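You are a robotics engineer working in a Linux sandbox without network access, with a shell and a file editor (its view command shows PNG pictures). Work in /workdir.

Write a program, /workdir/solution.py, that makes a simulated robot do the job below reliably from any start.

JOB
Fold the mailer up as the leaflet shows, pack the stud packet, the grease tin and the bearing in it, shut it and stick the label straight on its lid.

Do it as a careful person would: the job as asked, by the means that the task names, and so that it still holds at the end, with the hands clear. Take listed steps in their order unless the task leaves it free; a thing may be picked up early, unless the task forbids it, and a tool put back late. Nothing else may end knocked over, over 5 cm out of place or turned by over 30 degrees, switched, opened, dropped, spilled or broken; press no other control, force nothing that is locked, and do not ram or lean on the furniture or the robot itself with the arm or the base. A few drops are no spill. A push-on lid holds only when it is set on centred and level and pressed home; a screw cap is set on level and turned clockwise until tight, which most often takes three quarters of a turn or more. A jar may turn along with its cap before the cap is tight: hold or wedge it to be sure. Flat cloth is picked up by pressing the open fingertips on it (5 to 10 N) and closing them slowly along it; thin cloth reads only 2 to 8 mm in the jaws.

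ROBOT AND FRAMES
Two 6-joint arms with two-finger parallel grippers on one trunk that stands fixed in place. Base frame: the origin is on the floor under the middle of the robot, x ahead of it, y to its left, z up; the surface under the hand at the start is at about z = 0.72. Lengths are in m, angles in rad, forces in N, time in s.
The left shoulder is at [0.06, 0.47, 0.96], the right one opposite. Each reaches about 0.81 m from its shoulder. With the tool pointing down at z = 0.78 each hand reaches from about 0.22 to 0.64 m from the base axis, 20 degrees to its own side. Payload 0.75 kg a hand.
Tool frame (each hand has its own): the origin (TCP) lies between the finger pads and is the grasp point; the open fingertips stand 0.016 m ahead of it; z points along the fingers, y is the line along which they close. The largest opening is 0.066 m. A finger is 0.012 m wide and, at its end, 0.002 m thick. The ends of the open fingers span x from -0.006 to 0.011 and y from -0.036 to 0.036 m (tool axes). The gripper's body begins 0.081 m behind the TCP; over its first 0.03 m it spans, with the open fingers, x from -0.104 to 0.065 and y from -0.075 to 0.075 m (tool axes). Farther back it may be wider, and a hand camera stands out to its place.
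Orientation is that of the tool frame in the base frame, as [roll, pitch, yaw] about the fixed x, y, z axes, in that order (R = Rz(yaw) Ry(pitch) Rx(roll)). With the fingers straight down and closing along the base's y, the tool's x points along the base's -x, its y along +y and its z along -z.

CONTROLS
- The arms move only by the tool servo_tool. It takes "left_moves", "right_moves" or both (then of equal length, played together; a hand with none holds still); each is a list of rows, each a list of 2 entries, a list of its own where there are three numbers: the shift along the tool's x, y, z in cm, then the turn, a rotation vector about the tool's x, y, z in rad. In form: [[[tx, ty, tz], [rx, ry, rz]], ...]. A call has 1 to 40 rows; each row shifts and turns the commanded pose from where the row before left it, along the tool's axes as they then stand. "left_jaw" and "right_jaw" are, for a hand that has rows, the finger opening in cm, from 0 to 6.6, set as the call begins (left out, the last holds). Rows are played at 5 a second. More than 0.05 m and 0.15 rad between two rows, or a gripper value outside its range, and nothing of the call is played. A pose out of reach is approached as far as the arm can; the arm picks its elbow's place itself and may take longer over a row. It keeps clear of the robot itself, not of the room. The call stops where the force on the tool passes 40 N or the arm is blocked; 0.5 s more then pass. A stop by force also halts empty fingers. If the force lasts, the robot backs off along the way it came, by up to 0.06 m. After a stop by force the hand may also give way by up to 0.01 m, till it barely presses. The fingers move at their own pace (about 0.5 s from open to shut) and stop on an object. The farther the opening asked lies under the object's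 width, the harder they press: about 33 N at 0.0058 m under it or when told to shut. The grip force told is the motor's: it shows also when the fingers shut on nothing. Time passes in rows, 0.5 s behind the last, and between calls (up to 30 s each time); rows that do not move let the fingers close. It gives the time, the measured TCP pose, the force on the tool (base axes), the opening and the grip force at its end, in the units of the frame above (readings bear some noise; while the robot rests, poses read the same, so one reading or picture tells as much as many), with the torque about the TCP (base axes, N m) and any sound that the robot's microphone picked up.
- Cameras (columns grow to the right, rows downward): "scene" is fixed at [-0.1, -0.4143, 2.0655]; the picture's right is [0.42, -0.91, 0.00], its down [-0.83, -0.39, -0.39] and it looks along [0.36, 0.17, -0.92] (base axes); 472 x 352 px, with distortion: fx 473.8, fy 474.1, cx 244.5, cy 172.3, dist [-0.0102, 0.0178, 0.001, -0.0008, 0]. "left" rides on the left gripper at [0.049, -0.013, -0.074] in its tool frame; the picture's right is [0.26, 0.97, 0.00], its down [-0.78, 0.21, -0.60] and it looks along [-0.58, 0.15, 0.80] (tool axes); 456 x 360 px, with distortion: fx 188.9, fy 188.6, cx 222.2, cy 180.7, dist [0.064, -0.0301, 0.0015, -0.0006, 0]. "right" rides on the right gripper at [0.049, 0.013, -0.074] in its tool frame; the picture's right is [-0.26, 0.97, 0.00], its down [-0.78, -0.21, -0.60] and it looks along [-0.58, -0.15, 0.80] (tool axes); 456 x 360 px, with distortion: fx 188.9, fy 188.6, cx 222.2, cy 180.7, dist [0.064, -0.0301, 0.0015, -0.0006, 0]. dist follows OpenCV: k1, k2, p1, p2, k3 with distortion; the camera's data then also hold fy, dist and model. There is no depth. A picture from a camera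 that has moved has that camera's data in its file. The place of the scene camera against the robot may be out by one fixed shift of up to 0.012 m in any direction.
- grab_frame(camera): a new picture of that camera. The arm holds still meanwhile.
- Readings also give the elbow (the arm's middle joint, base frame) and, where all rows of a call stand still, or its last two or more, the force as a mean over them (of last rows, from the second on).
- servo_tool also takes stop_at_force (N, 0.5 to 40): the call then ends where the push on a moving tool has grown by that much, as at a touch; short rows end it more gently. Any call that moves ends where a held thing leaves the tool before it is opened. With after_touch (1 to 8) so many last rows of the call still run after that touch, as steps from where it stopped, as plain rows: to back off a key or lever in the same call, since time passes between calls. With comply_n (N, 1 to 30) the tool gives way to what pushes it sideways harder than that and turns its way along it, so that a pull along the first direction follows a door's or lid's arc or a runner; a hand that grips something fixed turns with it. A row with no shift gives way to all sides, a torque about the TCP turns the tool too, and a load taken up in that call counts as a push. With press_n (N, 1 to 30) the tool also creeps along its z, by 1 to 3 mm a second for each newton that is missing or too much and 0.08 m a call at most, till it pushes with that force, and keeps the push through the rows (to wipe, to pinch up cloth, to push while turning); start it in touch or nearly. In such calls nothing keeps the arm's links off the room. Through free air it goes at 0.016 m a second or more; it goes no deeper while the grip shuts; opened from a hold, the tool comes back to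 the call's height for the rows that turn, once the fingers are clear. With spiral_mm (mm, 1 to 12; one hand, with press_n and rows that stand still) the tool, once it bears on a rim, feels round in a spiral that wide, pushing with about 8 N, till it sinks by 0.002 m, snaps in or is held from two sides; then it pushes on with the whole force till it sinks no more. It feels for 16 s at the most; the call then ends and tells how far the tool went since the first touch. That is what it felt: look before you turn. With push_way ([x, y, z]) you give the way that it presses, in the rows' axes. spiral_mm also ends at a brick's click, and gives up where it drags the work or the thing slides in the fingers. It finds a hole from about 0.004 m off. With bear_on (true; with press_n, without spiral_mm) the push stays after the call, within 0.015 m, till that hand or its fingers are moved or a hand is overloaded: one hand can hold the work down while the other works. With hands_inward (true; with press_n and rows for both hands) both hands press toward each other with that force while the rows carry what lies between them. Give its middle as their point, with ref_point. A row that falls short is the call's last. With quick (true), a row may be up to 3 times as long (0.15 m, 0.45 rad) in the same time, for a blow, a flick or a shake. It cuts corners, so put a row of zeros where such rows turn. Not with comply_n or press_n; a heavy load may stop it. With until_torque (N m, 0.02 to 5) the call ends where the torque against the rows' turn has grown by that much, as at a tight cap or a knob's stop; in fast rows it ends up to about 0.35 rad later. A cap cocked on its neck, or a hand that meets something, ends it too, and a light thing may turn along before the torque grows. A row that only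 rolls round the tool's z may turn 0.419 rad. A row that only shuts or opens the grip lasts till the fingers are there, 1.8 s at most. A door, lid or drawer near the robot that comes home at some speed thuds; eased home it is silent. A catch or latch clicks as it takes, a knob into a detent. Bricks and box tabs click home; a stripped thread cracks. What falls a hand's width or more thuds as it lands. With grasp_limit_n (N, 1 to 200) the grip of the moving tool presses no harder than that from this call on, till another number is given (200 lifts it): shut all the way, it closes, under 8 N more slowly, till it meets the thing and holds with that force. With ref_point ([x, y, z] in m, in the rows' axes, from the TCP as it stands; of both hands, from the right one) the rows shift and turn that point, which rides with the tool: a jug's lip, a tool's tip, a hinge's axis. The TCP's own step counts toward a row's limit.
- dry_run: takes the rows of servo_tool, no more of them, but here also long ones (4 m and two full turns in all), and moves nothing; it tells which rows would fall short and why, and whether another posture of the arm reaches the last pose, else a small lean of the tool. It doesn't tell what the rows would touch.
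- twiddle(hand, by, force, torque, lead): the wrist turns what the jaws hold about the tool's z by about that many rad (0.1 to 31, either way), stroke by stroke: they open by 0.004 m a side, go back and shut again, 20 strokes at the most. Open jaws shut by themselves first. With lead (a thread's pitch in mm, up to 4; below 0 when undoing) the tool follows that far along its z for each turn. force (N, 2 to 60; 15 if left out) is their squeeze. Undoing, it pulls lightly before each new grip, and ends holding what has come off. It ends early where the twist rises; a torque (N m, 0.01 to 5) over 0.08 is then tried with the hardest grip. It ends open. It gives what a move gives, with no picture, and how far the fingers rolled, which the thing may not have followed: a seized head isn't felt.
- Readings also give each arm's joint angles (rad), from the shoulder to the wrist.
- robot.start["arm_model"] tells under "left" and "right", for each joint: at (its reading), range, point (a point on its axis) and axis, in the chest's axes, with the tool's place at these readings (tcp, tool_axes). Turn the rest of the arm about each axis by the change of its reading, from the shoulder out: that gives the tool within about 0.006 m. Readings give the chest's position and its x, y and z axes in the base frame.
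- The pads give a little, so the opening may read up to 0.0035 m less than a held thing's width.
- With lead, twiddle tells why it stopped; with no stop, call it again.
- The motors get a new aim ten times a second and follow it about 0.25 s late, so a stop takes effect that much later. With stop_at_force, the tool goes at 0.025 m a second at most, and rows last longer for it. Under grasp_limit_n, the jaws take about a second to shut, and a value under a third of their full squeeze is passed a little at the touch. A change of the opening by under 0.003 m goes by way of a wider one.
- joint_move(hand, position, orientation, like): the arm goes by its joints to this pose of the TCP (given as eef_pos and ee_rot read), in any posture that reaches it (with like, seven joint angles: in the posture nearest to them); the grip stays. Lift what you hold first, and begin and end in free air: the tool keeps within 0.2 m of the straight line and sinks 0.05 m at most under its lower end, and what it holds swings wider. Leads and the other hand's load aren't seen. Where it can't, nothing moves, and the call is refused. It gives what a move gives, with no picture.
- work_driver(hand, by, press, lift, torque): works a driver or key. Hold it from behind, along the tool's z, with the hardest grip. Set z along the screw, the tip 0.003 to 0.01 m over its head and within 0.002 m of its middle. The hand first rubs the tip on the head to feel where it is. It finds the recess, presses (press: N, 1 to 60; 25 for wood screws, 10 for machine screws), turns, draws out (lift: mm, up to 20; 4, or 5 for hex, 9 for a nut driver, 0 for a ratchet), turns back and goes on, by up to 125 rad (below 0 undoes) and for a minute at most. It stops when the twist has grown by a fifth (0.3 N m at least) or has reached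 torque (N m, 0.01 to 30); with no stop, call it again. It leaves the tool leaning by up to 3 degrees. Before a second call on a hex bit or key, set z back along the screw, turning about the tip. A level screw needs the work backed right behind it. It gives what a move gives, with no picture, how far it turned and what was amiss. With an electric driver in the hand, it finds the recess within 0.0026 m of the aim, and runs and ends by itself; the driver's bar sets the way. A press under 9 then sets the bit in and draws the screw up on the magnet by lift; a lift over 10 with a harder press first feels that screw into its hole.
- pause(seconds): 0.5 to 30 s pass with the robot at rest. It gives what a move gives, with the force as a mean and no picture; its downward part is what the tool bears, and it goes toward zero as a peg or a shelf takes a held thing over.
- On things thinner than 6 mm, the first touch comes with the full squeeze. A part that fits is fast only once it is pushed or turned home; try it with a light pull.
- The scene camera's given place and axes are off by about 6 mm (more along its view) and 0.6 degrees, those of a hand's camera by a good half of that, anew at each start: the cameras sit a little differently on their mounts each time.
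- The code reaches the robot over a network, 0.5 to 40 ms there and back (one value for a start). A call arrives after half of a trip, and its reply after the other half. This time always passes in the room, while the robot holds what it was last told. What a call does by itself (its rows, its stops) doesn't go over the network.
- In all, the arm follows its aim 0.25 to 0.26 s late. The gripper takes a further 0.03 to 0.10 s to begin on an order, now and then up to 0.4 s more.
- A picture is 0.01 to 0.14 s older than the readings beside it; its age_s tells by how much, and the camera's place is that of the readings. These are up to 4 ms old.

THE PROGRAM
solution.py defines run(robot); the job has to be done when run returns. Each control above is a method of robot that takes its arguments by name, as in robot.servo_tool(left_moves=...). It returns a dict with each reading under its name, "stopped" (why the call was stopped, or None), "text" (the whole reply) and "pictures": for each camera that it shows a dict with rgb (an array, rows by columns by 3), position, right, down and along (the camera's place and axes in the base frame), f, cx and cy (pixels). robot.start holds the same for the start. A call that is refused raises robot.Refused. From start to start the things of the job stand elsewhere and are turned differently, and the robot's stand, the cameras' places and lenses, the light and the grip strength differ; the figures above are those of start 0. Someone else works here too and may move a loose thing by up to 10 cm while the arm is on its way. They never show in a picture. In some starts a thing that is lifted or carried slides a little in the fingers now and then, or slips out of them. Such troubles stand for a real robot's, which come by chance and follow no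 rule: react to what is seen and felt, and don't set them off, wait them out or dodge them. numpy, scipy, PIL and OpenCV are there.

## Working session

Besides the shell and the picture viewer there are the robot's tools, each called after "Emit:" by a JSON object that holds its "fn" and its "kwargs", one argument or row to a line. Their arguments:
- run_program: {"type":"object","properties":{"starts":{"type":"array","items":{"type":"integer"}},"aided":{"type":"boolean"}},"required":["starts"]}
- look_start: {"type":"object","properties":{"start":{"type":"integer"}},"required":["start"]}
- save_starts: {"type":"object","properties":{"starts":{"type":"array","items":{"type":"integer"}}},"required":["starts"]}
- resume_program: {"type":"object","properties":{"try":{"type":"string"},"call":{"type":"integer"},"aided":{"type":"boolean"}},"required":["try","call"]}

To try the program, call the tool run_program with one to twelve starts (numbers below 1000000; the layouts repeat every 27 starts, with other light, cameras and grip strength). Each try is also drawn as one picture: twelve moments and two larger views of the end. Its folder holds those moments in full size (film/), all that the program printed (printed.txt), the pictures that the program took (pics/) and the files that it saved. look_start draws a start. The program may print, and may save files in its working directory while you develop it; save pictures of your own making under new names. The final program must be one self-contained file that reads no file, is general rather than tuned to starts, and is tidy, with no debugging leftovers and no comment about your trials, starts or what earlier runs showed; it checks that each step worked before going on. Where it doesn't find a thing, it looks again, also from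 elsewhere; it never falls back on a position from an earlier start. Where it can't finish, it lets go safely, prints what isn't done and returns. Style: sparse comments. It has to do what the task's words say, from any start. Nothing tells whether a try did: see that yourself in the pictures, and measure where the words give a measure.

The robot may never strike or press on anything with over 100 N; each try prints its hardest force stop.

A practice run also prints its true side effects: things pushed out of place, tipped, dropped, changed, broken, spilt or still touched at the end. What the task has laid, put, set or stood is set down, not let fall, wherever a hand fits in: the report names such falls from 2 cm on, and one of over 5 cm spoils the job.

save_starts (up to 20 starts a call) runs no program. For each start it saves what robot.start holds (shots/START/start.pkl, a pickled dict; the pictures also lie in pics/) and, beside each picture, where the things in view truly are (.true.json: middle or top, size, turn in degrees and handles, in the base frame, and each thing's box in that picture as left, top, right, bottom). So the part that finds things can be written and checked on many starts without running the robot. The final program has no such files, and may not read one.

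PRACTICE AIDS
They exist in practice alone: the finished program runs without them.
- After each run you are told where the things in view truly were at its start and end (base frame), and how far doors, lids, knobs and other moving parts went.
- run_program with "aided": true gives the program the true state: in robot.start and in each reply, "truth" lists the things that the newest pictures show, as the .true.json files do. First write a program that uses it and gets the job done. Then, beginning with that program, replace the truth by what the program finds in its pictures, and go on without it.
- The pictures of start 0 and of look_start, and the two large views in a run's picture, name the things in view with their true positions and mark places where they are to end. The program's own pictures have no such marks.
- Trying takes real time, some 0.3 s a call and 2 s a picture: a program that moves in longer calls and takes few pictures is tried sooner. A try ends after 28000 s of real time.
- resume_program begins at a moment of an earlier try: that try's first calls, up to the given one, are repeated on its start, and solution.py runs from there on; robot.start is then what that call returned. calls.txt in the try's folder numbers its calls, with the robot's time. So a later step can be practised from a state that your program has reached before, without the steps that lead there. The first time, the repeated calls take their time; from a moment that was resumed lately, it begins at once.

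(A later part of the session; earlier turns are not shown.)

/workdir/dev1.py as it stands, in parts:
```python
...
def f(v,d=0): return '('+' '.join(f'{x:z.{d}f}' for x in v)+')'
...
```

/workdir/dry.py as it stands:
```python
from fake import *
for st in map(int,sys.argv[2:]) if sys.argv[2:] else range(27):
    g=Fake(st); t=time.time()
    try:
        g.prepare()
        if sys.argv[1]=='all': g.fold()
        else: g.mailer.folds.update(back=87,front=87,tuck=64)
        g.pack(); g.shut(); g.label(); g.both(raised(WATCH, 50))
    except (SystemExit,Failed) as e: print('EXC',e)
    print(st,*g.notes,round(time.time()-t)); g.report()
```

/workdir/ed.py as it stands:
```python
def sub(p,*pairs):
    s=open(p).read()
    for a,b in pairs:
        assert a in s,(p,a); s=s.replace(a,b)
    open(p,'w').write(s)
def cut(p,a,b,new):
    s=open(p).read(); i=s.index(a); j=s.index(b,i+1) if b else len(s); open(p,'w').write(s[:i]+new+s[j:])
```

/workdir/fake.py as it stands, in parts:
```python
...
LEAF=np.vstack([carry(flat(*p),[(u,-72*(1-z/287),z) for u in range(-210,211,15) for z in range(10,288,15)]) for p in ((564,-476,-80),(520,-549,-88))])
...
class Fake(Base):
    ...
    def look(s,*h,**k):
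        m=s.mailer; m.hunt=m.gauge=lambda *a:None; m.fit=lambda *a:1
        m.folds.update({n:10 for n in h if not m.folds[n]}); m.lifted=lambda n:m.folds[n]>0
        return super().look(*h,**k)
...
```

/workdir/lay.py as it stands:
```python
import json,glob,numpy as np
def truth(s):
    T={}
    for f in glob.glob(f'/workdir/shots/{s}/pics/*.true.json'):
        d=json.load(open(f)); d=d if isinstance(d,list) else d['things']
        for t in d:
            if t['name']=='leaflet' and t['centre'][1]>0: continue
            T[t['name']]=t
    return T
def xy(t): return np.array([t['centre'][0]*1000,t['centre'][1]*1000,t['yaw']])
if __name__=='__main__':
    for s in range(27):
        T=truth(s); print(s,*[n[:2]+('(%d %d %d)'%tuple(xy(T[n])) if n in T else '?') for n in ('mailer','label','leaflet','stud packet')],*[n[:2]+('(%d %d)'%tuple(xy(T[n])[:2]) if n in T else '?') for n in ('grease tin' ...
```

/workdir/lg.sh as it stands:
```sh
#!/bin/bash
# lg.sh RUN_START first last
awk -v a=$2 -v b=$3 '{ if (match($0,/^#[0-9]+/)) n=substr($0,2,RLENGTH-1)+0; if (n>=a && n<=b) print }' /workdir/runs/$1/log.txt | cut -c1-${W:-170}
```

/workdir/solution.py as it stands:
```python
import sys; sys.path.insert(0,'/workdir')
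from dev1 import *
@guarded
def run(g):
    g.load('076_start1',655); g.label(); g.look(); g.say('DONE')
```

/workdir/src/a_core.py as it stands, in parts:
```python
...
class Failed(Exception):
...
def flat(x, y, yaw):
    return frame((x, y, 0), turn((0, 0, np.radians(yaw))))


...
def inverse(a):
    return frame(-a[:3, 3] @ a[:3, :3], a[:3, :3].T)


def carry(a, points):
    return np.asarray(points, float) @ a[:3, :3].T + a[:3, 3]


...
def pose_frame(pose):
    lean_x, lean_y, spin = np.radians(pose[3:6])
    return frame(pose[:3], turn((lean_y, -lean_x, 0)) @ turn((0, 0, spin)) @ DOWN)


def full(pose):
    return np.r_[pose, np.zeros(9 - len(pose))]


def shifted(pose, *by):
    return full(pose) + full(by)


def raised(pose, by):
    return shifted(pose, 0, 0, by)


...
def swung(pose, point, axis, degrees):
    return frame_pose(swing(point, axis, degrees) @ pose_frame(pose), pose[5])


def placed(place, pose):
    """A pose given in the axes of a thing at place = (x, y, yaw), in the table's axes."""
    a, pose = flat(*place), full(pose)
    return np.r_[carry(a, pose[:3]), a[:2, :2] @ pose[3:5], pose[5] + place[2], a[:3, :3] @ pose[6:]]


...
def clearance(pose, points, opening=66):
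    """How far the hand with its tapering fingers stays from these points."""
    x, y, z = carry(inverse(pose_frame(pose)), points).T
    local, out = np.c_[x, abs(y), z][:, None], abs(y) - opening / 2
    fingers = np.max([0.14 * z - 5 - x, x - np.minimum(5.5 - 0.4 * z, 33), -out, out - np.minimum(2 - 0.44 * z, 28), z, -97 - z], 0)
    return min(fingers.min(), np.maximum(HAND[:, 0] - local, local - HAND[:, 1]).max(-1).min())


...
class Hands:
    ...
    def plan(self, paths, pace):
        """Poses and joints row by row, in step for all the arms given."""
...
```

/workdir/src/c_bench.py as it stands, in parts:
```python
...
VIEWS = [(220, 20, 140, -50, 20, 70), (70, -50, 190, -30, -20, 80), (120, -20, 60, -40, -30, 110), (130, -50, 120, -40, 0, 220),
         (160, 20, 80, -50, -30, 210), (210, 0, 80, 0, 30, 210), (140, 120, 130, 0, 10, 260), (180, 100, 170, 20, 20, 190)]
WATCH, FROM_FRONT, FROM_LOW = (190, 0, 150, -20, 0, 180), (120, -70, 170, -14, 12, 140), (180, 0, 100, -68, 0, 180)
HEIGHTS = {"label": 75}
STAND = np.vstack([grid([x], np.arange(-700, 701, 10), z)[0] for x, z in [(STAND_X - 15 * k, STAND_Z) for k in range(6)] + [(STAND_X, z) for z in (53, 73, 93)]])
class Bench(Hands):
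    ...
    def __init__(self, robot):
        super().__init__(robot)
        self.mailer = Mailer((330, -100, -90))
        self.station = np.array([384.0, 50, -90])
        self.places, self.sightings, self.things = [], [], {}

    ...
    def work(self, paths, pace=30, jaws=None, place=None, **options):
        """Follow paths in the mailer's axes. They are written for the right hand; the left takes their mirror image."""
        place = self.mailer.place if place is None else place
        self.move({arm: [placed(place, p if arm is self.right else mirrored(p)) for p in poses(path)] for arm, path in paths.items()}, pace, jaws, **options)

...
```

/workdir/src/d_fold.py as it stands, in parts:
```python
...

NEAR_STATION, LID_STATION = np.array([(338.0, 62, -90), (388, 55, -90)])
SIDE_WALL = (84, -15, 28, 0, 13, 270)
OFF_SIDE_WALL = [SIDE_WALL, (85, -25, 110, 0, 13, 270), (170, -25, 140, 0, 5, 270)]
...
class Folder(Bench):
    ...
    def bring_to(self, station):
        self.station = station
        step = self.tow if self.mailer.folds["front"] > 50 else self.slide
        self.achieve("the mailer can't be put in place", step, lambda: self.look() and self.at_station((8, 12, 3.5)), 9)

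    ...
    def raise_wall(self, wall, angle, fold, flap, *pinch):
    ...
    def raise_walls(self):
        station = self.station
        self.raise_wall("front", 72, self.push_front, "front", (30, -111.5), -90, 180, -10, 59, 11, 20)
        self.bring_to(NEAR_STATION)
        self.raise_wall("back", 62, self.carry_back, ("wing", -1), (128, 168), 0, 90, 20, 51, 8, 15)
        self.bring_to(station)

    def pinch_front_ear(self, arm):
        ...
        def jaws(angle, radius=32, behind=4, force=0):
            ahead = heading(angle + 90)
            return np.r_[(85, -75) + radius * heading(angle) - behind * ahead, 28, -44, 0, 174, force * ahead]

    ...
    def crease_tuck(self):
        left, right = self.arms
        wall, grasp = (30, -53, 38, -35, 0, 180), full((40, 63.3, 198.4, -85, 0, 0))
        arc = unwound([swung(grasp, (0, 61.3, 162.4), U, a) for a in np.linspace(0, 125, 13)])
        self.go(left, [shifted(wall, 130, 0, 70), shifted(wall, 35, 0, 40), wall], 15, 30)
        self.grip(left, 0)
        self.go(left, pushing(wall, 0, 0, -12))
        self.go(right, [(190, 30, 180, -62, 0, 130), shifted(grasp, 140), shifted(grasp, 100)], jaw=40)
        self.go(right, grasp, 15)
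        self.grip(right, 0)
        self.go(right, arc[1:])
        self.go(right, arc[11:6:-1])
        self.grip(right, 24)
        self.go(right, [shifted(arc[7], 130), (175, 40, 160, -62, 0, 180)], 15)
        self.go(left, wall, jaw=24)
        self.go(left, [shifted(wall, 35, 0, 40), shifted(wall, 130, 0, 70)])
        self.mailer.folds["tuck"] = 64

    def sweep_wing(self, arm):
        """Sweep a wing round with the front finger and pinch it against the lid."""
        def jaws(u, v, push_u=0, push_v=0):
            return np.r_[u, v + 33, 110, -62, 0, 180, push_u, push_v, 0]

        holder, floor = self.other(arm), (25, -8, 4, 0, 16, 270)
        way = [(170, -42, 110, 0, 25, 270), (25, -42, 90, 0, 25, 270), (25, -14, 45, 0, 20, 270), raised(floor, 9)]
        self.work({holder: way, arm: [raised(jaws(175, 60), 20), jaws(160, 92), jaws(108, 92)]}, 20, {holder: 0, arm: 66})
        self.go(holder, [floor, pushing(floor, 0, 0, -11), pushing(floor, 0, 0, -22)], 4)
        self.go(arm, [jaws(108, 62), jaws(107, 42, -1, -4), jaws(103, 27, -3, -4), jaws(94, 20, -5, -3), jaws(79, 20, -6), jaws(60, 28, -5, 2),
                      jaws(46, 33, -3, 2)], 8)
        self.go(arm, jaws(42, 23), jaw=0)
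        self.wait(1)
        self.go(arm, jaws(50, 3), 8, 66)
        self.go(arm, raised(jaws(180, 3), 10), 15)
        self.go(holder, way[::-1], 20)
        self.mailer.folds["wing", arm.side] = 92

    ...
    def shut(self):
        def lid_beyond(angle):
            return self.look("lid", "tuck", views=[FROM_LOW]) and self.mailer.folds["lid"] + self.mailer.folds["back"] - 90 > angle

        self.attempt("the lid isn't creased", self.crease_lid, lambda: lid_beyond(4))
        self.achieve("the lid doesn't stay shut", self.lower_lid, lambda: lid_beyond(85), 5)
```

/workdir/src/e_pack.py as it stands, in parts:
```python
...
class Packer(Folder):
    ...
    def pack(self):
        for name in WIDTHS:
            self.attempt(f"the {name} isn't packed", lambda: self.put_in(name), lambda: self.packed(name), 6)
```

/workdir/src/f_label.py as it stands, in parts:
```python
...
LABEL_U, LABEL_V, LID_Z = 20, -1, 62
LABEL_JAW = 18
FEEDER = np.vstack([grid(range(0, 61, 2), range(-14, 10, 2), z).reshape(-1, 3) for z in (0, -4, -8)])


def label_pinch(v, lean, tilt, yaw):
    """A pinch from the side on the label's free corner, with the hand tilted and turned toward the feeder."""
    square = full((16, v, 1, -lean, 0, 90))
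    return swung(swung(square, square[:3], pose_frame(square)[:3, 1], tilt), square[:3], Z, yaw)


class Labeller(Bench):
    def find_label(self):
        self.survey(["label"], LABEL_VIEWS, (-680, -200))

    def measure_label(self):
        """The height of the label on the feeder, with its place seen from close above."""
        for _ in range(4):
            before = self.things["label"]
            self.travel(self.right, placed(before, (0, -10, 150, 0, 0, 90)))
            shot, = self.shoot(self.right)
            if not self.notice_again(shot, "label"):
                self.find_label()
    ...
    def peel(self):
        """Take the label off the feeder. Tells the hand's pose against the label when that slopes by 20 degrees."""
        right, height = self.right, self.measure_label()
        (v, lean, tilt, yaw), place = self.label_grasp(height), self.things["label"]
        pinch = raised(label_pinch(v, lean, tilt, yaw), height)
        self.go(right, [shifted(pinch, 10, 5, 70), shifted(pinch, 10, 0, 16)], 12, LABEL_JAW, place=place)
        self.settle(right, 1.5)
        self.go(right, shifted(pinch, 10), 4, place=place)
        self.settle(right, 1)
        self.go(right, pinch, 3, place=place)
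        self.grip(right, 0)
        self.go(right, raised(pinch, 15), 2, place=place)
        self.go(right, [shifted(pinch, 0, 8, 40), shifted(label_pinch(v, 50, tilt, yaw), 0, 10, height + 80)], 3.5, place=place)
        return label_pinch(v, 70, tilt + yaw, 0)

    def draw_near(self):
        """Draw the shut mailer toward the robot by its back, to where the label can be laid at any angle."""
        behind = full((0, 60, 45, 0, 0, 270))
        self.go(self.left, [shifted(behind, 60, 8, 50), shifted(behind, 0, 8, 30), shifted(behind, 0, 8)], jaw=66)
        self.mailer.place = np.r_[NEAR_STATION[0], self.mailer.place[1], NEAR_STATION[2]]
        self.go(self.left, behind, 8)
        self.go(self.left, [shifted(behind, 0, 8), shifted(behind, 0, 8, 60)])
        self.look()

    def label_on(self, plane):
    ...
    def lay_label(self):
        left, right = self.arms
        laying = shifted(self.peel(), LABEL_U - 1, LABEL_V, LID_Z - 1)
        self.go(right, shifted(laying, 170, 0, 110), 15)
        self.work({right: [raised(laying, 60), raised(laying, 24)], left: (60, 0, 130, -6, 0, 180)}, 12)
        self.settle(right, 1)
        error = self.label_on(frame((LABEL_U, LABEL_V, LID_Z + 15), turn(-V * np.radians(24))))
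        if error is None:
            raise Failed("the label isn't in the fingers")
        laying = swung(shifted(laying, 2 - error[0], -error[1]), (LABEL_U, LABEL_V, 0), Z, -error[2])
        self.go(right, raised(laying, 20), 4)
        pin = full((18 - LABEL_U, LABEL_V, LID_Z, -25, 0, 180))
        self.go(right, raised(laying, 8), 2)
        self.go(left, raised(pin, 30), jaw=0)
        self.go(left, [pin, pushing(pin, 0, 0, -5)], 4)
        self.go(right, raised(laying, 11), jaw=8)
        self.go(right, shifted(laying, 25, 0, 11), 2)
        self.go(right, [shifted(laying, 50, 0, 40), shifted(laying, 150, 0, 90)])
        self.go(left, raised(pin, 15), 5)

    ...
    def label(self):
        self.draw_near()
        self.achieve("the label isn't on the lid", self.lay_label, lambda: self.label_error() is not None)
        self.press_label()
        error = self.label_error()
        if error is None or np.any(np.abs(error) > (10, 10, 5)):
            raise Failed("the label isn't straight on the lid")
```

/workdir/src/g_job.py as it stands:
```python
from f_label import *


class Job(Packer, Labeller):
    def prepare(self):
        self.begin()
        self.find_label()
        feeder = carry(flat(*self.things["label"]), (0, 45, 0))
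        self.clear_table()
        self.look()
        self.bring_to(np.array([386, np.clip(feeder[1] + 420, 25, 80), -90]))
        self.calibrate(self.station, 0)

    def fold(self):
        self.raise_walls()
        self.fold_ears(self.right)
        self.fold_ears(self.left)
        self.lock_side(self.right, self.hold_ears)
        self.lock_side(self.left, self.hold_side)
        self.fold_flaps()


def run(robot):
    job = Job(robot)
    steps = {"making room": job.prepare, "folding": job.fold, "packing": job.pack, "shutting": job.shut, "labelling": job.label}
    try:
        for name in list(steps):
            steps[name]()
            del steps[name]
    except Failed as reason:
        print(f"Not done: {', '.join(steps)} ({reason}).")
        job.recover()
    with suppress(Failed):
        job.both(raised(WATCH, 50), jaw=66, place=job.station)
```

Emit:
{"fn": "resume_program", "kwargs": {
  "try": "076_start1",
  "call": 655,
  "aided": true
}}

```text
start 1: the program ran to its end; ended at 1309 s after 98 calls; force stops 0; side effects: kit label is still touched; picture: runs/080_start1/film.png
truly, at the start (base frame, m): mailer middle [0.423, -0.119, 0.721], turned 144.0 degrees; stud packet middle [0.329, 0.122, 0.728], turned 27.0 degrees; mailer inside top [0.421, -0.122, 0.723], turned 144.0 degrees; grease tin middle [0.534, 0.143, 0.728], turned 141.0 degrees; bearing middle [0.527, 0.051, 0.728], turned 105.0 degrees; label middle [0.251, -0.434, 0.795], turned -124.0 degrees; mailer left back ear middle [0.463, -0.247, 0.721], turned to 0.0 degrees (shut 90.0, open 0.0); mailer left lid wing middle [0.409, -0.309, 0.721], turned to 0.0 degrees (shut 90.0, open 0.0); mailer left wall top middle [0.547, -0.208, 0.721], turned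 to -0.0 degrees (shut 90.0, open 0.0); mailer left outer wall middle [0.52, -0.188, 0.721], turned to -0.0 degrees (shut 90.0, open 0.0); mailer left inner wall middle [0.574, -0.227, 0.721], turned to -0.0 degrees (shut 90.0, open 0.0); mailer back wall middle [0.375, -0.185, 0.721], turned to -0.0 degrees (shut 90.0, open 0.0); mailer lid middle [0.328, -0.251, 0.721], turned to -0.0 degrees (shut 90.0, open 0.0); leaflet middle [0.553, -0.529, 0.863], turned -87.0 degrees; mailer tuck flap middle [0.284, -0.313, 0.721], turned to -0.0 degrees (shut 90.0, open 0.0); mailer left front ear middle [0.558, -0.116, 0.721], turned to -0.0 degrees (shut 90.0, open 0.0)
truly, at the end (base frame, m): label middle [0.243, -0.483, 0.932], turned -87.0 degrees; mailer lid middle [0.344, 0.059, 0.78], turned to 91.2 degrees (shut 90.0, open 0.0); mailer left wall top middle [0.342, 0.144, 0.782], turned to 91.6 degrees (shut 90.0, open 0.0); mailer right wall top middle [0.345, -0.026, 0.782], turned to 91.2 degrees (shut 90.0, open 0.0); mailer back wall middle [0.394, 0.06, 0.752], turned to 91.3 degrees (shut 90.0, open 0.0); mailer left lid wing middle [0.343, 0.134, 0.758], turned to 95.1 degrees (shut 90.0, open 0.0); mailer tuck flap middle [0.295, 0.058, 0.751], turned to 88.3 degrees (shut 90.0, open 0.0); mailer front wall middle [0.291, 0.058, 0.752], turned to 87.0 degrees (shut 90.0, open 0.0); mailer left inner wall middle [0.342, 0.14, 0.753], turned to 87.7 degrees (shut 90.0, open 0.0); mailer right inner wall middle [0.345, -0.023, 0.753], turned to 88.1 degrees (shut 90.0, open 0.0); mailer right outer wall middle [0.345, -0.03, 0.752], turned to 89.5 degrees (shut 90.0, open 0.0); label feeder middle [0.289, -0.458, 0.757], turned -126.0 degrees; leaflet middle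 [0.553, -0.529, 0.863], turned -87.0 degrees
truly, parts that move: mailer left back ear turns from 90 (shut) to 0 (open) degrees: 0 at the start, 0 to 0 on the way, 0 at the end; mailer left lid wing turns from 90 (shut) to 0 (open) degrees: 0 at the start, 0 to 95.1 on the way, 95.1 at the end; mailer left wall top turns from 90 (shut) to 0 (open) degrees: -0 at the start, -0 to 91.6 on the way, 91.6 at the end; mailer left outer wall turns from 90 (shut) to 0 (open) degrees: -0 at the start, -0 to 89.6 on the way, 89.5 at the end; mailer left inner wall turns from 90 (shut) to 0 (open) degrees: -0 at the start, -0 to 87.7 on the way, 87.7 at the end; mailer back wall turns from 90 (shut) to 0 (open) degrees: -0 at the start, -0 to 91.3 on the way, 91.3 at the end; mailer lid turns from 90 (shut) to 0 (open) degrees: -0 at the start, -0 to 91.4 on the way, 91.2 at the end; mailer tuck flap turns from 90 (shut) to 0 (open) degrees: -0 at the start, -0 to 88.3 on the way, 88.3 at the end
```

```bash
cd /workdir; cat runs/080_start1/out.txt | cut -c1-260; ./lg.sh 080_start1 655 700
```

```text
look#662 t1186 (0.97) (340 51 -90) e(-49 0 1)
label#683 [ -2.1   1.9 -10.3] la(19 -48 78 -10)t23 [0.788, 0.809]
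RECOVER#683 Failed("the right hand can't reach [309.   6.  82. -64.  41.  43.]") ['lay_label:88', 'plan:287']
label#695 None la(359 5 170 91)t90 [0.848, 0.932]
RECOVER#713 Failed("the label wasn't found") ['lay_label:80', 'peel:49', 'measure_label:26', 'find_label:17', 'survey:139']
label#724 None la(537 -105 212 91)t90 [0.888, 0.976]
RECOVER#742 Failed("the label wasn't found") ['lay_label:80', 'peel:49', 'measure_label:26', 'find_label:17', 'survey:139']
label#753 None la(540 -110 212 2)t91 [0.888, 0.976]
EXC Failed("the label isn't on the lid") [('run', 5), ('label', 111), ('achieve', 176)]
#656 L(0 68 45) e(1 0 3) F(0 1 1) bw=91 fw=87 liw=88 llw=95 low=90 lwt=92 l=91 riw=88 rlw=95 row=90 rwt=91 
#657 L(0 60 45) e(-2 3 0) F(6 5 -2)  
#658 L(0 68 105) e(0 0 0) F(0 0 -2)  
#659 L(-190 0 150) e(1 1 2) F(2 4 0) R(190 0 150) e(1 2 -1) F(-4 4 -1)  
#660 L(-190 0 150) e(1 1 2) F(2 3 -2) R(190 0 150) e(1 2 -1) F(-4 4 -1)  
look#662 t1186 (0.97) (340 51 -90) e(-49 0 1)
ck 662 look
#663 R(482 -104 150) e(3 5 -1) F(-2 3 0)  
#664 R(482 -104 150) e(3 5 -1) F(-2 3 0)  
notice label (238 -437 -126) (-8 6 -2) (0.85)
#667 R(490 -141 92) e(3 3 -2) F(0 1 3) o18  
#668 R(490 -141 92) e(0 -1 -3) F(2 2 -2) o18  
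#669 R(490 -141 92) e(-1 -1 0) F(1 2 -3) o18  
#670 R(490 -141 76) e(-2 -1 -2) F(1 1 2) o18  
#671 R(490 -141 76) e(0 -1 -1) F(-1 3 -2) o18  
#672 R(490 -141 76) e(1 1 0) F(2 3 -3) o18  
#673 R(482 -135 76) e(2 -2 -2) F(1 -6 0) o19  
#674 R(482 -135 76) e(0 -1 -2) F(1 -3 1)  
#675 R(482 -135 91) e(0 1 -1) F(1 0 -3)  
#676 R(488 -127 156) e(2 3 -4) F(-2 -2 1)  
#677 R(205 -33 172) e(2 1 -3) F(2 -4 1)  
#678 L(-60 0 130) e(0 0 2) F(-3 -3 0) R(35 -33 86) e(3 0 -2) F(4 -5 3)  
#679 R(35 -33 86) e(0 1 -1) F(-2 3 -1)  
#680 R(35 -33 86) e(0 1 0) F(-2 4 -1)  
#681 R(35 -33 86) e(-1 0 0) F(1 -1 0)  
#682 L(-60 0 130) e(0 0 2) F(-3 -3 -1)  
label#683 [ -2.1   1.9 -10.3] la(19 -48 78 -10)t23 [0.788, 0.809]
RECOVER#683 Failed("the right hand can't reach [309.   6.  82. -64.  41.  43.]") ['lay_label:88', 'plan:287']
#684 L(-60 0 130) e(0 0 2) F(-3 -2 0) lfe=89 tf=88 
#685 R(35 -33 86) e(-1 0 0) F(-4 4 -3) o14  
#686 L(-65 0 180) e(1 0 3) F(1 0 -2)  
#687 L(-65 0 230) e(1 0 2) F(1 0 -2)  
#688  
#689 R(68 2 98) e(0 3 1) F(2 -4 2) o14  
#690 R(68 2 148) e(1 2 -4) F(-3 4 -3) o14  
#691  
#692 R(351 -9 200) e(-2 1 3) F(-2 4 0) o14  
#693 L(-10 0 140) e(-1 1 1) F(0 1 2)  
#694 L(-10 0 140) e(-1 1 1) F(1 1 1)  
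label#695 None la(359 5 170 91)t90 [0.848, 0.932]
#696 R(482 -108 150) e(-1 3 1) F(-1 3 0) M(1 0 1) 
#697 R(482 -108 150) e(-1 3 0) F(-1 3 0) M(1 0 1) 
#699 R(451 -69 260) e(0 -1 -1) F(1 -4 -3) M(1 0 1) 
#700 R(451 -69 260) e(0 0 0) F(2 -3 -2) M(1 0 1) 
```

View /workdir/runs/080_start1/film.png

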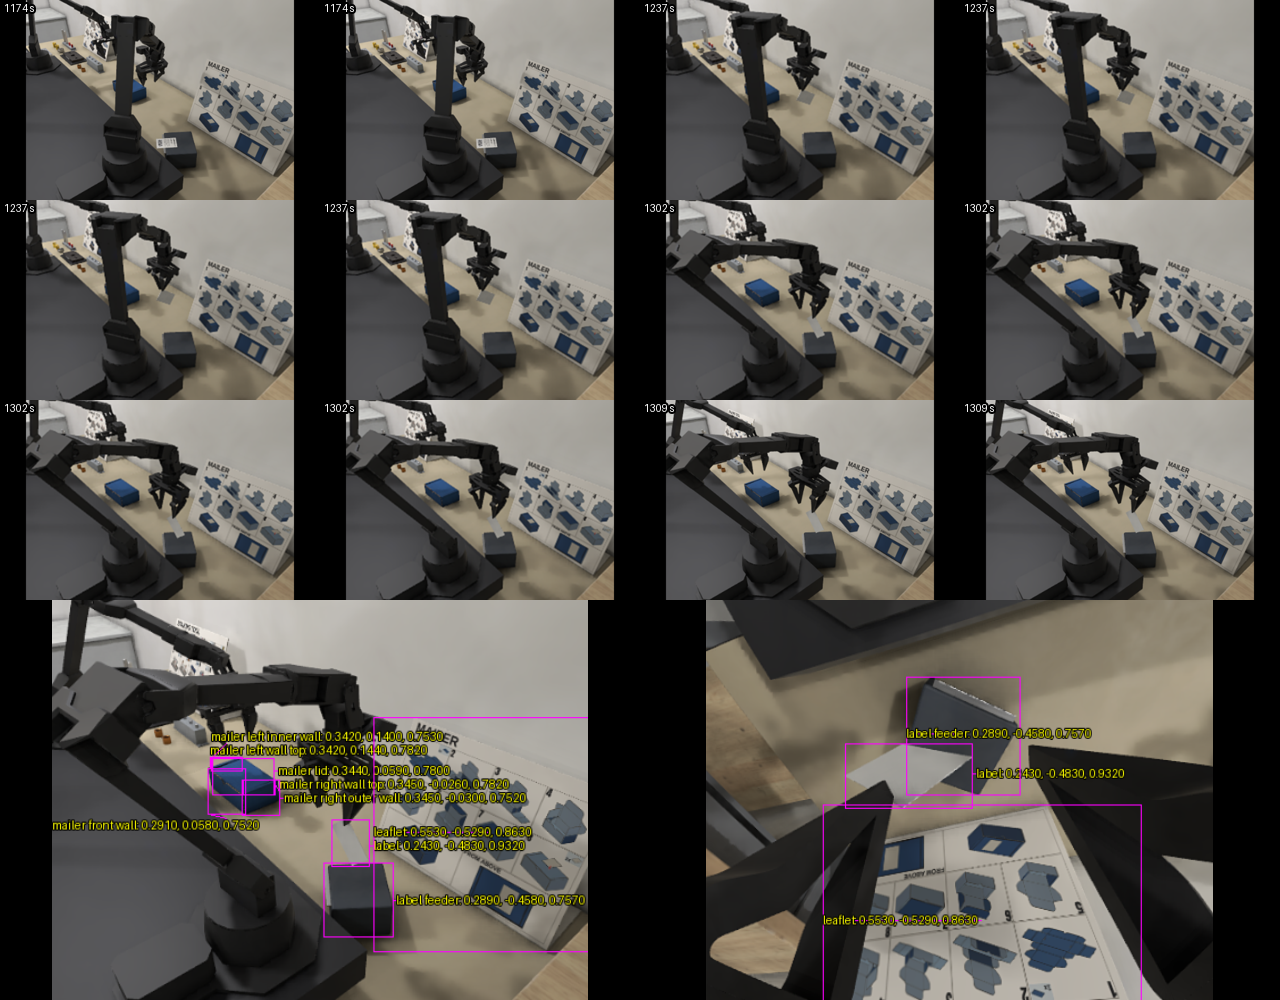

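```bash
cd /workdir; tail -8 fake.py; cat > /tmp/t1.py <<'E'
from fake import *
g=Fake(1); r=g.right
for x in (338,360,388):
  for byaw in (0,-15,-25):
    row=[]
    for sw in range(-15,66,10):
        p=placed((x,55,-90+byaw),shifted(label_pinch(-30,70,min(max(sw,0),45),0),19,-1,61+8))
        p=swung(p,np.r_[placed((x,55,-90+byaw),(20,-1,0))[:3]],Z,sw-min(max(sw,0),45))
        try:
            q=g.plan({r:[full((330,-200,200,0,0,0)),raised(p,60),p]},30)[r][-1][1]; row.append(f'{sw}:{70-np.degrees(q[1]):.0f}/{np.degrees(q[4]):.0f}/{clearance(p,STAND,0):.0f}')
        except Failed as e: row.append(f'{sw}:x')
    print(x,byaw,*row)
E
cp /tmp/t1.py t1.py; python3 t1.py
```

```text
    def park(s,n): super().park(n); s.notes.append('>'+f(s.things[n][1:]))
    def report(s):
        W={}
        for who,h,p,q,d,j,c,o in s.trace: W.setdefault((who,h),[]).append((clearance(p,STAND,j),clearance(p,WALLP,j),clearance(p,NEIGH,j),np.degrees(q[4]),175-np.degrees(np.abs(q[[3,5]]).max()),-np.degrees(d),np.degrees(q[2]),c,o,clearance(p,LEAF,j),70-np.degrees(q[1])))
        for k,v in W.items():
            m=np.min(v,0)
            if (m<(4,5,0,13,12,-30,20,6,10,10,5)).any(): print(k,f(m))
        print('time',s.rows/5,'calls',s.n,'pics',s.pics)
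338 0 -15:28/49/29 -5:27/51/52 5:25/54/69 15:22/59/74 25:17/66/82 35:12/75/91 45:4/86/103 55:x 65:x
338 -15 -15:x -5:28/49/10 5:27/50/34 15:25/52/55 25:22/57/63 35:18/64/70 45:13/72/78 55:8/81/93 65:2/90/106
338 -25 -15:x -5:x 5:28/49/9 15:27/50/30 25:24/54/49 35:21/59/58 45:16/66/65 55:13/72/76 65:8/80/90
360 0 -15:27/48/47 -5:26/50/71 5:23/54/89 15:20/59/92 25:15/67/99 35:9/77/107 45:1/88/118 55:x 65:x
360 -15 -15:x -5:27/47/26 5:26/49/52 15:24/52/76 25:21/57/81 35:16/65/87 45:10/74/96 55:5/82/107 65:x
360 -25 -15:x -5:x 5:27/47/24 15:26/49/48 25:23/53/69 35:19/59/76 45:15/66/82 55:11/73/94 65:5/82/104
388 0 -15:25/46/69 -5:24/49/97 5:21/54/115 15:17/60/115 25:12/69/119 35:5/79/127 45:x 55:x 65:x
388 -15 -15:x -5:26/45/46 5:25/47/75 15:22/51/103 25:19/58/106 35:14/66/109 45:7/76/116 55:1/85/127 65:x
388 -25 -15:x -5:x 5:26/45/44 15:24/48/69 25:21/52/96 35:17/59/101 45:12/67/105 55:8/75/114 65:1/85/125
```

```bash
cd /workdir; python3 - <<'E'
from ed import *
p='src/f_label.py'
sub(p,('''        """Take the label off the feeder. Tells the hand's pose against the label when that slopes by 20 degrees."""''',
'''        """Take the label off the feeder. Tells at which v the fingers hold it, and at what angle."""'''),
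('        return label_pinch(v, 70, tilt + yaw, 0)\n','        return v, tilt + yaw\n'),
('''    def draw_near(self):
        """Draw the shut mailer toward the robot by its back, to where the label can be laid at any angle."""''',
'''    def draw_near(self, angle):
        """Draw the shut mailer toward the robot by its back and turn it clockwise."""'''),
('self.mailer.place[1], NEAR_STATION[2]]','self.mailer.place[1], NEAR_STATION[2] - angle]'),
('''shifted(behind, 0, 8, 60)])
        self.look()
''','''shifted(behind, 0, 8, 60)])
        self.look(arms=[self.left], views=[OVER_LID])
'''),
('''        laying = shifted(self.peel(), LABEL_U - 1, LABEL_V, LID_Z - 1)
        self.go(right, shifted(laying, 170, 0, 110), 15)
        self.work({right: [raised(laying, 60), raised(laying, 24)], left: (60, 0, 130, -6, 0, 180)}, 12)
''','''        v, angle = self.label_hold = self.label_hold or self.peel()
        self.draw_near(max(angle - 20, 0))
        laying = shifted(label_pinch(v, 70, angle, 0), LABEL_U - 1, LABEL_V, LID_Z - 1)
        self.go(right, shifted(laying, 170, 0, 110), 15, 0)
        self.work({right: [raised(laying, 60), raised(laying, 24)], left: OVER_LID}, 12)
'''),
('''        if error is None:
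            raise Failed("the label isn't in''','''        if error is None:
            self.label_hold = None
            raise Failed("the label isn't in'''),
('''        self.draw_near()
        self.achieve''','''        self.achieve'''),
('class Labeller(Bench):\n','class Labeller(Bench):\n    label_hold = None\n\n'),
('LABEL_JAW = 18\n','LABEL_JAW = 18\nOVER_LID = (60, 0, 130, -6, 0, 180)\n'))
E
timeout 500 python3 dry.py all 11 1 2>&1 | tail -50
```

```text
11 bel(0 3) >(400 -148) stl(0 -183) >(336 -144) grl(22 -144) >(272 -61) grl(-15 -121) bel(-15 -118) stl(-15 -144) L(-32 45 5 0) 18
('prepare/calibrate', 'right') (65 72 281 25 31 -18 61 48 47 -15 24)
('raise_walls/raise_wall/start_flap/pinch_up', 'left') (39 61 92 27 105 -9 48 29 20 172 4)
('fold_ears', 'right') (72 112 272 36 38 -8 76 21 116 8 22)
('fold_ears/sweep_back_ear', 'right') (61 85 298 35 42 -7 93 8 55 -9 18)
('lock_side/click_side', 'left') (58 204 144 26 42 -8 87 21 -1 253 28)
('fold_flaps/crease_tuck', 'right') (116 83 319 45 47 -6 88 7 55 -10 19)
('fold_flaps/sweep_wing', 'left') (33 67 57 31 33 -5 90 -3 20 274 27)
('fold_flaps/sweep_wing', 'right') (33 67 245 40 39 -6 54 -1 20 -17 10)
('pack/put_in/bear', 'left') (28 8 45 26 40 -13 60 1 183 227 14)
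('pack/put_in', 'left') (28 187 191 39 54 -9 71 2 183 227 20)
('shut/crease_lid', 'left') (104 22 81 51 81 -7 59 -7 83 230 13)
('shut/lower_lid', 'left') (100 49 75 29 15 -16 74 -11 56 227 22)
time 951.1 calls 394 pics 96
1 grl(0 -35) >(400 -148) bel(-15 -172) >(344 -134) stl(0 -152) >(280 -150) grl(-8 -138) bel(-8 -124) stl(-8 -150) L(-32 30 0 35) 18
('prepare/clear_table/park/park/pick/pick/close_in', 'left') (35 14 111 43 54 -2 36 54 258 242 1)
('prepare/clear_table/park/park/bear', 'left') (35 9 40 45 35 -7 36 64 269 241 2)
('prepare/bring_to/slide', 'right') (90 114 288 17 92 -10 91 43 83 3 26)
('prepare/calibrate', 'right') (65 72 281 25 31 -18 61 48 47 -15 24)
('raise_walls/raise_wall/start_flap/pinch_up', 'left') (39 61 92 27 105 -9 48 29 20 172 4)
('fold_ears', 'right') (72 112 272 36 38 -8 76 21 116 8 22)
('fold_ears/sweep_back_ear', 'right') (61 85 298 35 42 -7 93 8 55 -9 18)
('lock_side/click_side', 'left') (58 204 144 26 42 -8 87 21 -1 253 28)
('fold_flaps/crease_tuck', 'right') (116 83 319 45 47 -6 88 7 55 -10 19)
('fold_flaps/sweep_wing', 'left') (33 67 57 31 33 -6 90 -3 20 274 27)
('fold_flaps/sweep_wing', 'right') (33 67 245 40 39 -6 54 -1 20 -17 10)
('pack/put_in/bear', 'left') (28 10 43 26 40 -13 67 1 183 227 18)
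('pack/put_in', 'left') (28 187 191 39 54 -9 71 2 183 227 20)
('shut/crease_lid', 'left') (104 22 81 51 81 -7 59 -7 83 230 13)
('shut/lower_lid', 'left') (100 49 75 29 15 -16 74 -11 56 227 22)
('label/lay_label/peel', 'right') (3 227 556 44 112 -12 148 300 445 100 70)
time 986.0 calls 409 pics 102
```

```bash
cd /workdir; cat > t1.py <<'E'
from fake import *
for st in map(int,sys.argv[1:]):
    g=Fake(st); g.prepare(); print('station',g.station); g.fold(); g.pack(); g.shut(); g.label()
    last=None
    for who,h,p,q,d,j,c,o in g.trace:
        c=clearance(p,LEAF,j)
        if c<12:
            k=np.argmin([clearance(p,x[None],j) for x in LEAF[np.linalg.norm(LEAF-p[:3],axis=1)<300]]); pt=LEAF[np.linalg.norm(LEAF-p[:3],axis=1)<300][k]
            print(who[-22:],f(p[:6]),round(c),'at',f(pt),'tool',f(carry(inverse(pose_frame(p)),pt)))
E
python3 t1.py 11; python3 - <<'E'
import lay,numpy as np
for s in range(27):
    T=lay.truth(s); print(s,np.round(lay.xy(T['leaflet'])) if 'leaflet' in T else None, np.round(lay.xy(T['label feeder'])) if 'label feeder' in T else None)
E
```

```text
station [386.  25. -90.]
prepare/calibrate (394 -130 87 -25 48 122) -6 at (510 -288 205) tool (18 -29 -226)
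prepare/calibrate (406 -135 80 -30 50 120) -13 at (507 -273 205) tool (-17 -16 -211)
prepare/calibrate (404 -139 80 -25 46 120) -15 at (510 -288 205) tool (11 -20 -220)
prepare/calibrate (403 -143 80 -21 42 120) -1 at (514 -287 220) tool (21 -34 -226)
prepare/calibrate (401 -147 80 -16 38 120) 10 at (507 -273 205) tool (40 -44 -198)
ld_ears/sweep_back_ear (416 -151 52 0 53 18) 9 at (492 -275 145) tool (-73 -24 -155)
ld_ears/sweep_back_ear (430 -144 44 0 55 12) 1 at (470 -279 55) tool (-25 -76 -117)
ld_ears/sweep_back_ear (445 -137 35 0 56 6) -1 at (477 -340 145) tool (-29 -24 -230)
ld_ears/sweep_back_ear (460 -130 26 0 58 0) -9 at (481 -277 100) tool (-21 -15 -164)
ld_ears/sweep_back_ear (459 -113 21 0 58 0) -8 at (481 -277 100) tool (-22 -20 -181)
ld_ears/sweep_back_ear (458 -96 17 0 58 0) -7 at (481 -277 100) tool (-23 -25 -198)
ld_ears/sweep_back_ear (453 -96 18 0 58 0) -2 at (481 -277 100) tool (-28 -27 -197)
ld_ears/sweep_back_ear (448 -96 19 0 58 0) 3 at (481 -277 100) tool (-33 -28 -197)
ld_ears/sweep_back_ear (444 -96 20 0 58 0) 7 at (478 -278 85) tool (-34 -42 -188)
ld_ears/sweep_back_ear (439 -96 22 0 58 0) 8 at (478 -278 85) tool (-38 -43 -188)
fold_ears (423 -135 44 2 57 4) 10 at (485 -277 115) tool (-65 -23 -156)
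fold_ears (415 -141 53 1 55 9) 8 at (489 -276 130) tool (-73 -26 -154)
fold_ears (408 -147 62 1 54 14) 8 at (492 -275 145) tool (-82 -30 -152)
fold_flaps/crease_tuck (423 -134 183 0 65 21) 9 at (518 -271 250) tool (-90 -31 -153)
fold_flaps/crease_tuck (424 -133 184 0 66 15) 7 at (518 -271 250) tool (-92 -19 -153)
fold_flaps/crease_tuck (426 -133 184 0 67 9) 2 at (515 -271 235) tool (-87 -20 -148)
fold_flaps/crease_tuck (428 -132 185 0 69 3) 1 at (511 -272 220) tool (-82 -23 -143)
fold_flaps/crease_tuck (429 -132 186 0 70 -3) -3 at (511 -272 220) tool (-83 -12 -143)
fold_flaps/crease_tuck (431 -131 187 0 71 -10) -5 at (507 -273 205) tool (-80 -17 -140)
fold_flaps/crease_tuck (432 -131 188 0 72 -16) -6 at (507 -273 205) tool (-80 -7 -140)
fold_flaps/crease_tuck (434 -130 189 0 73 -22) -9 at (504 -273 190) tool (-80 -12 -137)
fold_flaps/crease_tuck (435 -130 190 0 74 -28) -5 at (500 -274 175) tool (-82 -17 -135)
fold_flaps/crease_tuck (437 -129 191 0 75 -34) -8 at (500 -274 175) tool (-81 -8 -136)
fold_flaps/crease_tuck (439 -129 191 0 76 -40) -10 at (496 -275 160) tool (-86 -12 -134)
fold_flaps/crease_tuck (440 -128 192 0 77 -47) -8 at (500 -274 175) tool (-76 10 -138)
fold_flaps/crease_tuck (442 -128 193 0 78 -53) -6 at (492 -275 145) tool (-92 -6 -135)
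fold_flaps/crease_tuck (443 -127 194 0 80 -59) -7 at (489 -276 130) tool (-101 -7 -135)
fold_flaps/crease_tuck (445 -127 195 0 81 -65) -8 at (492 -275 145) tool (-87 12 -138)
fold_flaps/crease_tuck (447 -126 196 0 82 -71) -7 at (489 -276 130) tool (-96 12 -139)
fold_flaps/crease_tuck (448 -126 197 0 83 -78) -5 at (485 -277 115) tool (-105 15 -139)
fold_flaps/crease_tuck (450 -125 198 0 84 -84) 3 at (485 -277 115) tool (-101 25 -142)
fold_flaps/crease_tuck (451 -125 198 0 85 -90) 2 at (488 -340 190) tool (-27 37 -213)
fold_flaps/crease_tuck (451 -105 198 0 85 -90) 2 at (488 -340 190) tool (-29 37 -233)
fold_flaps/crease_tuck (415 -115 175 7 88 -22) 5 at (500 -274 175) tool (-94 25 -151)
fold_flaps/crease_tuck (416 -115 174 7 87 -16) 5 at (504 -273 190) tool (-96 27 -151)
fold_flaps/crease_tuck (417 -116 173 7 85 -9) 5 at (496 -275 160) tool (-93 -17 -151)
fold_flaps/crease_tuck (418 -116 172 6 84 -3) 5 at (500 -274 175) tool (-93 -15 -151)
fold_flaps/crease_tuck (418 -116 172 6 82 3) 5 at (500 -274 175) tool (-90 -27 -151)
fold_flaps/crease_tuck (419 -116 171 5 81 9) 6 at (504 -273 190) tool (-91 -26 -152)
fold_flaps/crease_tuck (420 -117 170 5 79 15) 8 at (507 -273 205) tool (-94 -25 -154)
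fold_flaps/crease_tuck (420 -117 169 5 78 22) 11 at (511 -272 220) tool (-98 -25 -157)
fold_flaps/sweep_wing (462 -123 134 0 54 90) 6 at (503 -339 250) tool (35 -41 -243)
fold_flaps/sweep_wing (469 -122 133 0 56 90) 4 at (507 -273 205) tool (23 -39 -166)
fold_flaps/sweep_wing (475 -121 131 0 59 90) -3 at (507 -273 205) tool (14 -32 -168)
fold_flaps/sweep_wing (481 -120 130 0 62 90) -11 at (504 -273 190) tool (19 -23 -164)
fold_flaps/sweep_wing (485 -118 128 0 62 90) -13 at (507 -273 205) tool (4 -22 -173)
fold_flaps/sweep_wing (489 -116 125 0 62 90) -17 at (507 -273 205) tool (3 -18 -176)
fold_flaps/sweep_wing (493 -114 122 0 62 90) -17 at (511 -272 220) tool (-12 -18 -185)
fold_flaps/sweep_wing (497 -112 120 0 62 90) -17 at (514 -287 220) tool (-6 -17 -201)
fold_flaps/sweep_wing (501 -111 118 0 62 90) -16 at (520 -301 235) tool (-14 -19 -223)
fold_flaps/sweep_wing (505 -109 115 0 62 90) -14 at (520 -301 235) tool (-16 -15 -226)
fold_flaps/sweep_wing (509 -107 112 0 62 90) -11 at (520 -301 235) tool (-17 -11 -229)
fold_flaps/sweep_wing (513 -105 110 0 62 90) -9 at (504 -273 190) tool (8 9 -186)
fold_flaps/sweep_wing (513 -88 110 0 62 90) -9 at (504 -273 190) tool (17 9 -202)
fold_flaps/sweep_wing (513 -70 110 0 62 90) -6 at (507 -273 205) tool (11 6 -223)
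fold_flaps/sweep_wing (513 -53 110 0 62 90) -1 at (507 -273 205) tool (19 6 -239)
fold_flaps/sweep_wing (513 -53 110 0 62 90) -1 at (507 -273 205) tool (19 6 -239)
fold_flaps/sweep_wing (513 -53 110 0 62 90) -1 at (507 -273 205) tool (19 6 -239)
fold_flaps/sweep_wing (506 -53 110 0 62 90) -1 at (507 -273 205) tool (19 -2 -239)
fold_flaps/sweep_wing (498 -53 110 0 62 90) -1 at (507 -273 205) tool (19 -9 -239)
fold_flaps/sweep_wing (490 -53 110 0 62 90) -1 at (507 -273 205) tool (19 -17 -239)
fold_flaps/sweep_wing (483 -53 110 0 62 90) -1 at (507 -273 205) tool (19 -24 -239)
fold_flaps/sweep_wing (476 -53 110 0 62 90) -1 at (507 -273 205) tool (19 -31 -239)
fold_flaps/sweep_wing (470 -52 110 0 62 90) 3 at (507 -273 205) tool (20 -38 -239)
fold_flaps/sweep_wing (463 -52 110 0 62 90) 6 at (504 -273 190) tool (33 -41 -233)
0 None [ 381. -447. -114.]
1 [ 553. -529.  -87.] None
2 None None
3 [ 575. -486. -101.] None
4 None None
5 None [ 389. -447.  -81.]
6 None None
7 None None
8 None [ 395. -430.  -72.]
9 [ 569. -597.  -88.] [ 402. -505.  -96.]
10 None None
11 [ 564. -476.  -80.] [ 350. -493. -117.]
12 [ 613. -481.  -86.] [ 406. -458.  -79.]
13 None None
14 [ 535. -544.  -89.] [ 281. -546.  -98.]
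15 [ 566. -496.  -92.] [ 340. -484.  -88.]
16 None None
17 None [ 357. -533. -108.]
18 None None
19 None None
20 None None
21 None None
22 None None
23 None [ 378. -424. -120.]
24 [ 520. -549.  -88.] None
25 None [ 432. -431.  -71.]
26 [ 573. -496. -102.] None
```

```bash
cd /workdir; python3 - <<'E'
from ed import *
sub('src/g_job.py',('''        feeder = carry(flat(*self.things["label"]), (0, 45, 0))
''',''),('self.bring_to(np.array([386, np.clip(feeder[1] + 420, 25, 80), -90]))','self.bring_to(STATION)'))
sub('src/d_fold.py',('NEAR_STATION, LID_STATION = np.array([(338.0, 62, -90), (388, 55, -90)])\n',''),
('''        station = self.station
        self.raise_wall("front"''','''        self.raise_wall("front"'''),('        self.bring_to(station)\n','        self.bring_to(STATION)\n'),
('[(190, 30, 180, -62, 0, 130), shifted(grasp, 140), shifted(grasp, 100)]','[(165, 20, 185, -62, 0, 130), shifted(grasp, 110)]'),
('[shifted(arc[7], 130), (175, 40, 160, -62, 0, 180)]','[shifted(arc[7], 120), (170, 30, 165, -62, 0, 180)]'),
('[raised(jaws(175, 60), 20), jaws(160, 92), jaws(108, 92)]','[shifted(jaws(165, 55), 0, 0, 20, 22), shifted(jaws(152, 92), 0, 0, 0, 22), jaws(108, 92)]'))
sub('src/c_bench.py',('self.station = np.array([384.0, 50, -90])','self.station = STATION'),('(160, 20, 80, -50, -30, 210)','(150, 15, 80, -50, -30, 210)'),
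('HEIGHTS = {','STATION, NEAR_STATION, LID_STATION = np.array([(386.0, 45, -90), (338, 62, -90), (388, 65, -90)])\nHEIGHTS = {'))
E
grep -n "find_label" src/*.py; python3 t1.py 11;  timeout 500 python3 dry.py all 11 2>&1 | tail -50
```

```text
src/f_label.py:19:    def find_label(self):
src/f_label.py:29:                self.find_label()
src/g_job.py:7:        self.find_label()
station [386.  45. -90.]
prepare/calibrate (390 -102 87 -25 48 122) -4 at (507 -273 205) tool (25 -24 -236)
prepare/calibrate (401 -105 80 -30 50 120) -5 at (507 -273 205) tool (-2 -5 -235)
prepare/calibrate (400 -110 80 -25 46 120) -9 at (507 -273 205) tool (19 -15 -231)
prepare/calibrate (399 -114 80 -21 42 120) 0 at (511 -272 220) tool (30 -29 -235)
prepare/calibrate (398 -119 80 -16 38 120) 12 at (515 -271 235) tool (42 -44 -240)
ld_ears/sweep_back_ear (445 -117 35 0 56 6) 3 at (481 -277 100) tool (-32 -38 -170)
ld_ears/sweep_back_ear (460 -110 26 0 58 0) -9 at (481 -277 100) tool (-21 -26 -181)
ld_ears/sweep_back_ear (459 -93 21 0 58 0) -4 at (485 -277 115) tool (-26 -18 -205)
ld_ears/sweep_back_ear (458 -76 17 0 58 0) -3 at (485 -277 115) tool (-27 -23 -222)
ld_ears/sweep_back_ear (453 -76 18 0 58 0) 2 at (485 -277 115) tool (-32 -24 -222)
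ld_ears/sweep_back_ear (448 -76 19 0 58 0) 3 at (481 -277 100) tool (-33 -38 -214)
ld_ears/sweep_back_ear (444 -76 20 0 58 0) 7 at (481 -277 100) tool (-37 -39 -213)
fold_flaps/crease_tuck (445 -87 196 0 82 -71) 12 at (492 -340 205) tool (-42 36 -251)
fold_flaps/sweep_wing (481 -98 128 0 40 90) 10 at (526 -269 280) tool (33 -45 -227)
fold_flaps/sweep_wing (485 -97 125 0 40 90) 6 at (526 -269 280) tool (33 -41 -230)
fold_flaps/sweep_wing (490 -95 122 0 40 90) 2 at (526 -269 280) tool (32 -36 -233)
fold_flaps/sweep_wing (494 -94 120 0 40 90) 2 at (526 -269 280) tool (32 -31 -236)
fold_flaps/sweep_wing (499 -92 118 0 40 90) 2 at (526 -269 280) tool (32 -27 -239)
fold_flaps/sweep_wing (504 -90 115 0 40 90) 2 at (526 -269 280) tool (31 -22 -242)
fold_flaps/sweep_wing (508 -89 112 0 40 90) 5 at (526 -269 280) tool (31 -17 -245)
fold_flaps/sweep_wing (513 -87 110 0 40 90) 8 at (526 -269 280) tool (31 -13 -248)
fold_flaps/sweep_wing (513 -76 110 0 46 90) 7 at (518 -271 250) tool (37 -5 -237)
fold_flaps/sweep_wing (513 -65 110 0 51 90) 3 at (515 -271 235) tool (33 -2 -239)
fold_flaps/sweep_wing (513 -54 110 0 56 90) 3 at (511 -272 220) tool (29 2 -243)
fold_flaps/sweep_wing (513 -43 110 0 62 90) 7 at (507 -273 205) tool (24 6 -247)
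fold_flaps/sweep_wing (513 -43 110 0 62 90) 7 at (507 -273 205) tool (24 6 -247)
fold_flaps/sweep_wing (513 -43 110 0 62 90) 7 at (507 -273 205) tool (24 6 -247)
fold_flaps/sweep_wing (506 -43 110 0 62 90) 7 at (507 -273 205) tool (24 -2 -247)
fold_flaps/sweep_wing (498 -43 110 0 62 90) 7 at (507 -273 205) tool (24 -9 -247)
fold_flaps/sweep_wing (490 -43 110 0 62 90) 7 at (507 -273 205) tool (24 -17 -247)
fold_flaps/sweep_wing (483 -43 110 0 62 90) 7 at (507 -273 205) tool (24 -24 -247)
fold_flaps/sweep_wing (476 -43 110 0 62 90) 8 at (504 -273 190) tool (38 -27 -241)
fold_flaps/sweep_wing (470 -42 110 0 62 90) 8 at (504 -273 190) tool (38 -34 -242)
fold_flaps/sweep_wing (463 -42 110 0 62 90) 8 at (504 -273 190) tool (38 -41 -242)
11 bel(0 3) >(400 -148) stl(0 -183) >(336 -144) grl(22 -144) >(272 -61) grl(-15 -121) bel(-15 -118) stl(-15 -144) L(-32 45 5 0) 19
('prepare/calibrate', 'right') (65 72 271 26 34 -17 55 48 47 -9 22)
('raise_walls/raise_wall/start_flap/pinch_up', 'left') (39 61 92 27 105 -9 48 29 20 172 4)
('fold_ears/sweep_back_ear', 'right') (61 85 280 33 44 -7 91 8 55 -9 17)
('fold_ears/sweep_back_ear', 'left') (61 84 -1 40 35 -7 100 9 54 306 20)
('lock_side/roll_side', 'left') (60 146 18 31 10 -6 101 21 15 295 35)
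('lock_side/click_side', 'left') (58 204 139 24 40 -8 92 21 -1 273 30)
('fold_flaps/sweep_wing', 'left') (33 67 53 30 33 -7 90 -3 20 284 27)
('fold_flaps/sweep_wing', 'right') (33 67 235 41 40 -8 50 -1 20 2 7)
('pack/put_in/bear', 'left') (28 8 37 25 39 -13 60 1 193 237 14)
('pack/put_in', 'left') (28 187 181 38 53 -9 74 2 193 237 21)
('shut/crease_lid', 'left') (104 22 77 51 80 -6 61 -7 83 236 14)
('shut/lower_lid', 'left') (100 49 73 29 14 -16 76 -11 56 233 23)
time 951.9 calls 394 pics 96
```

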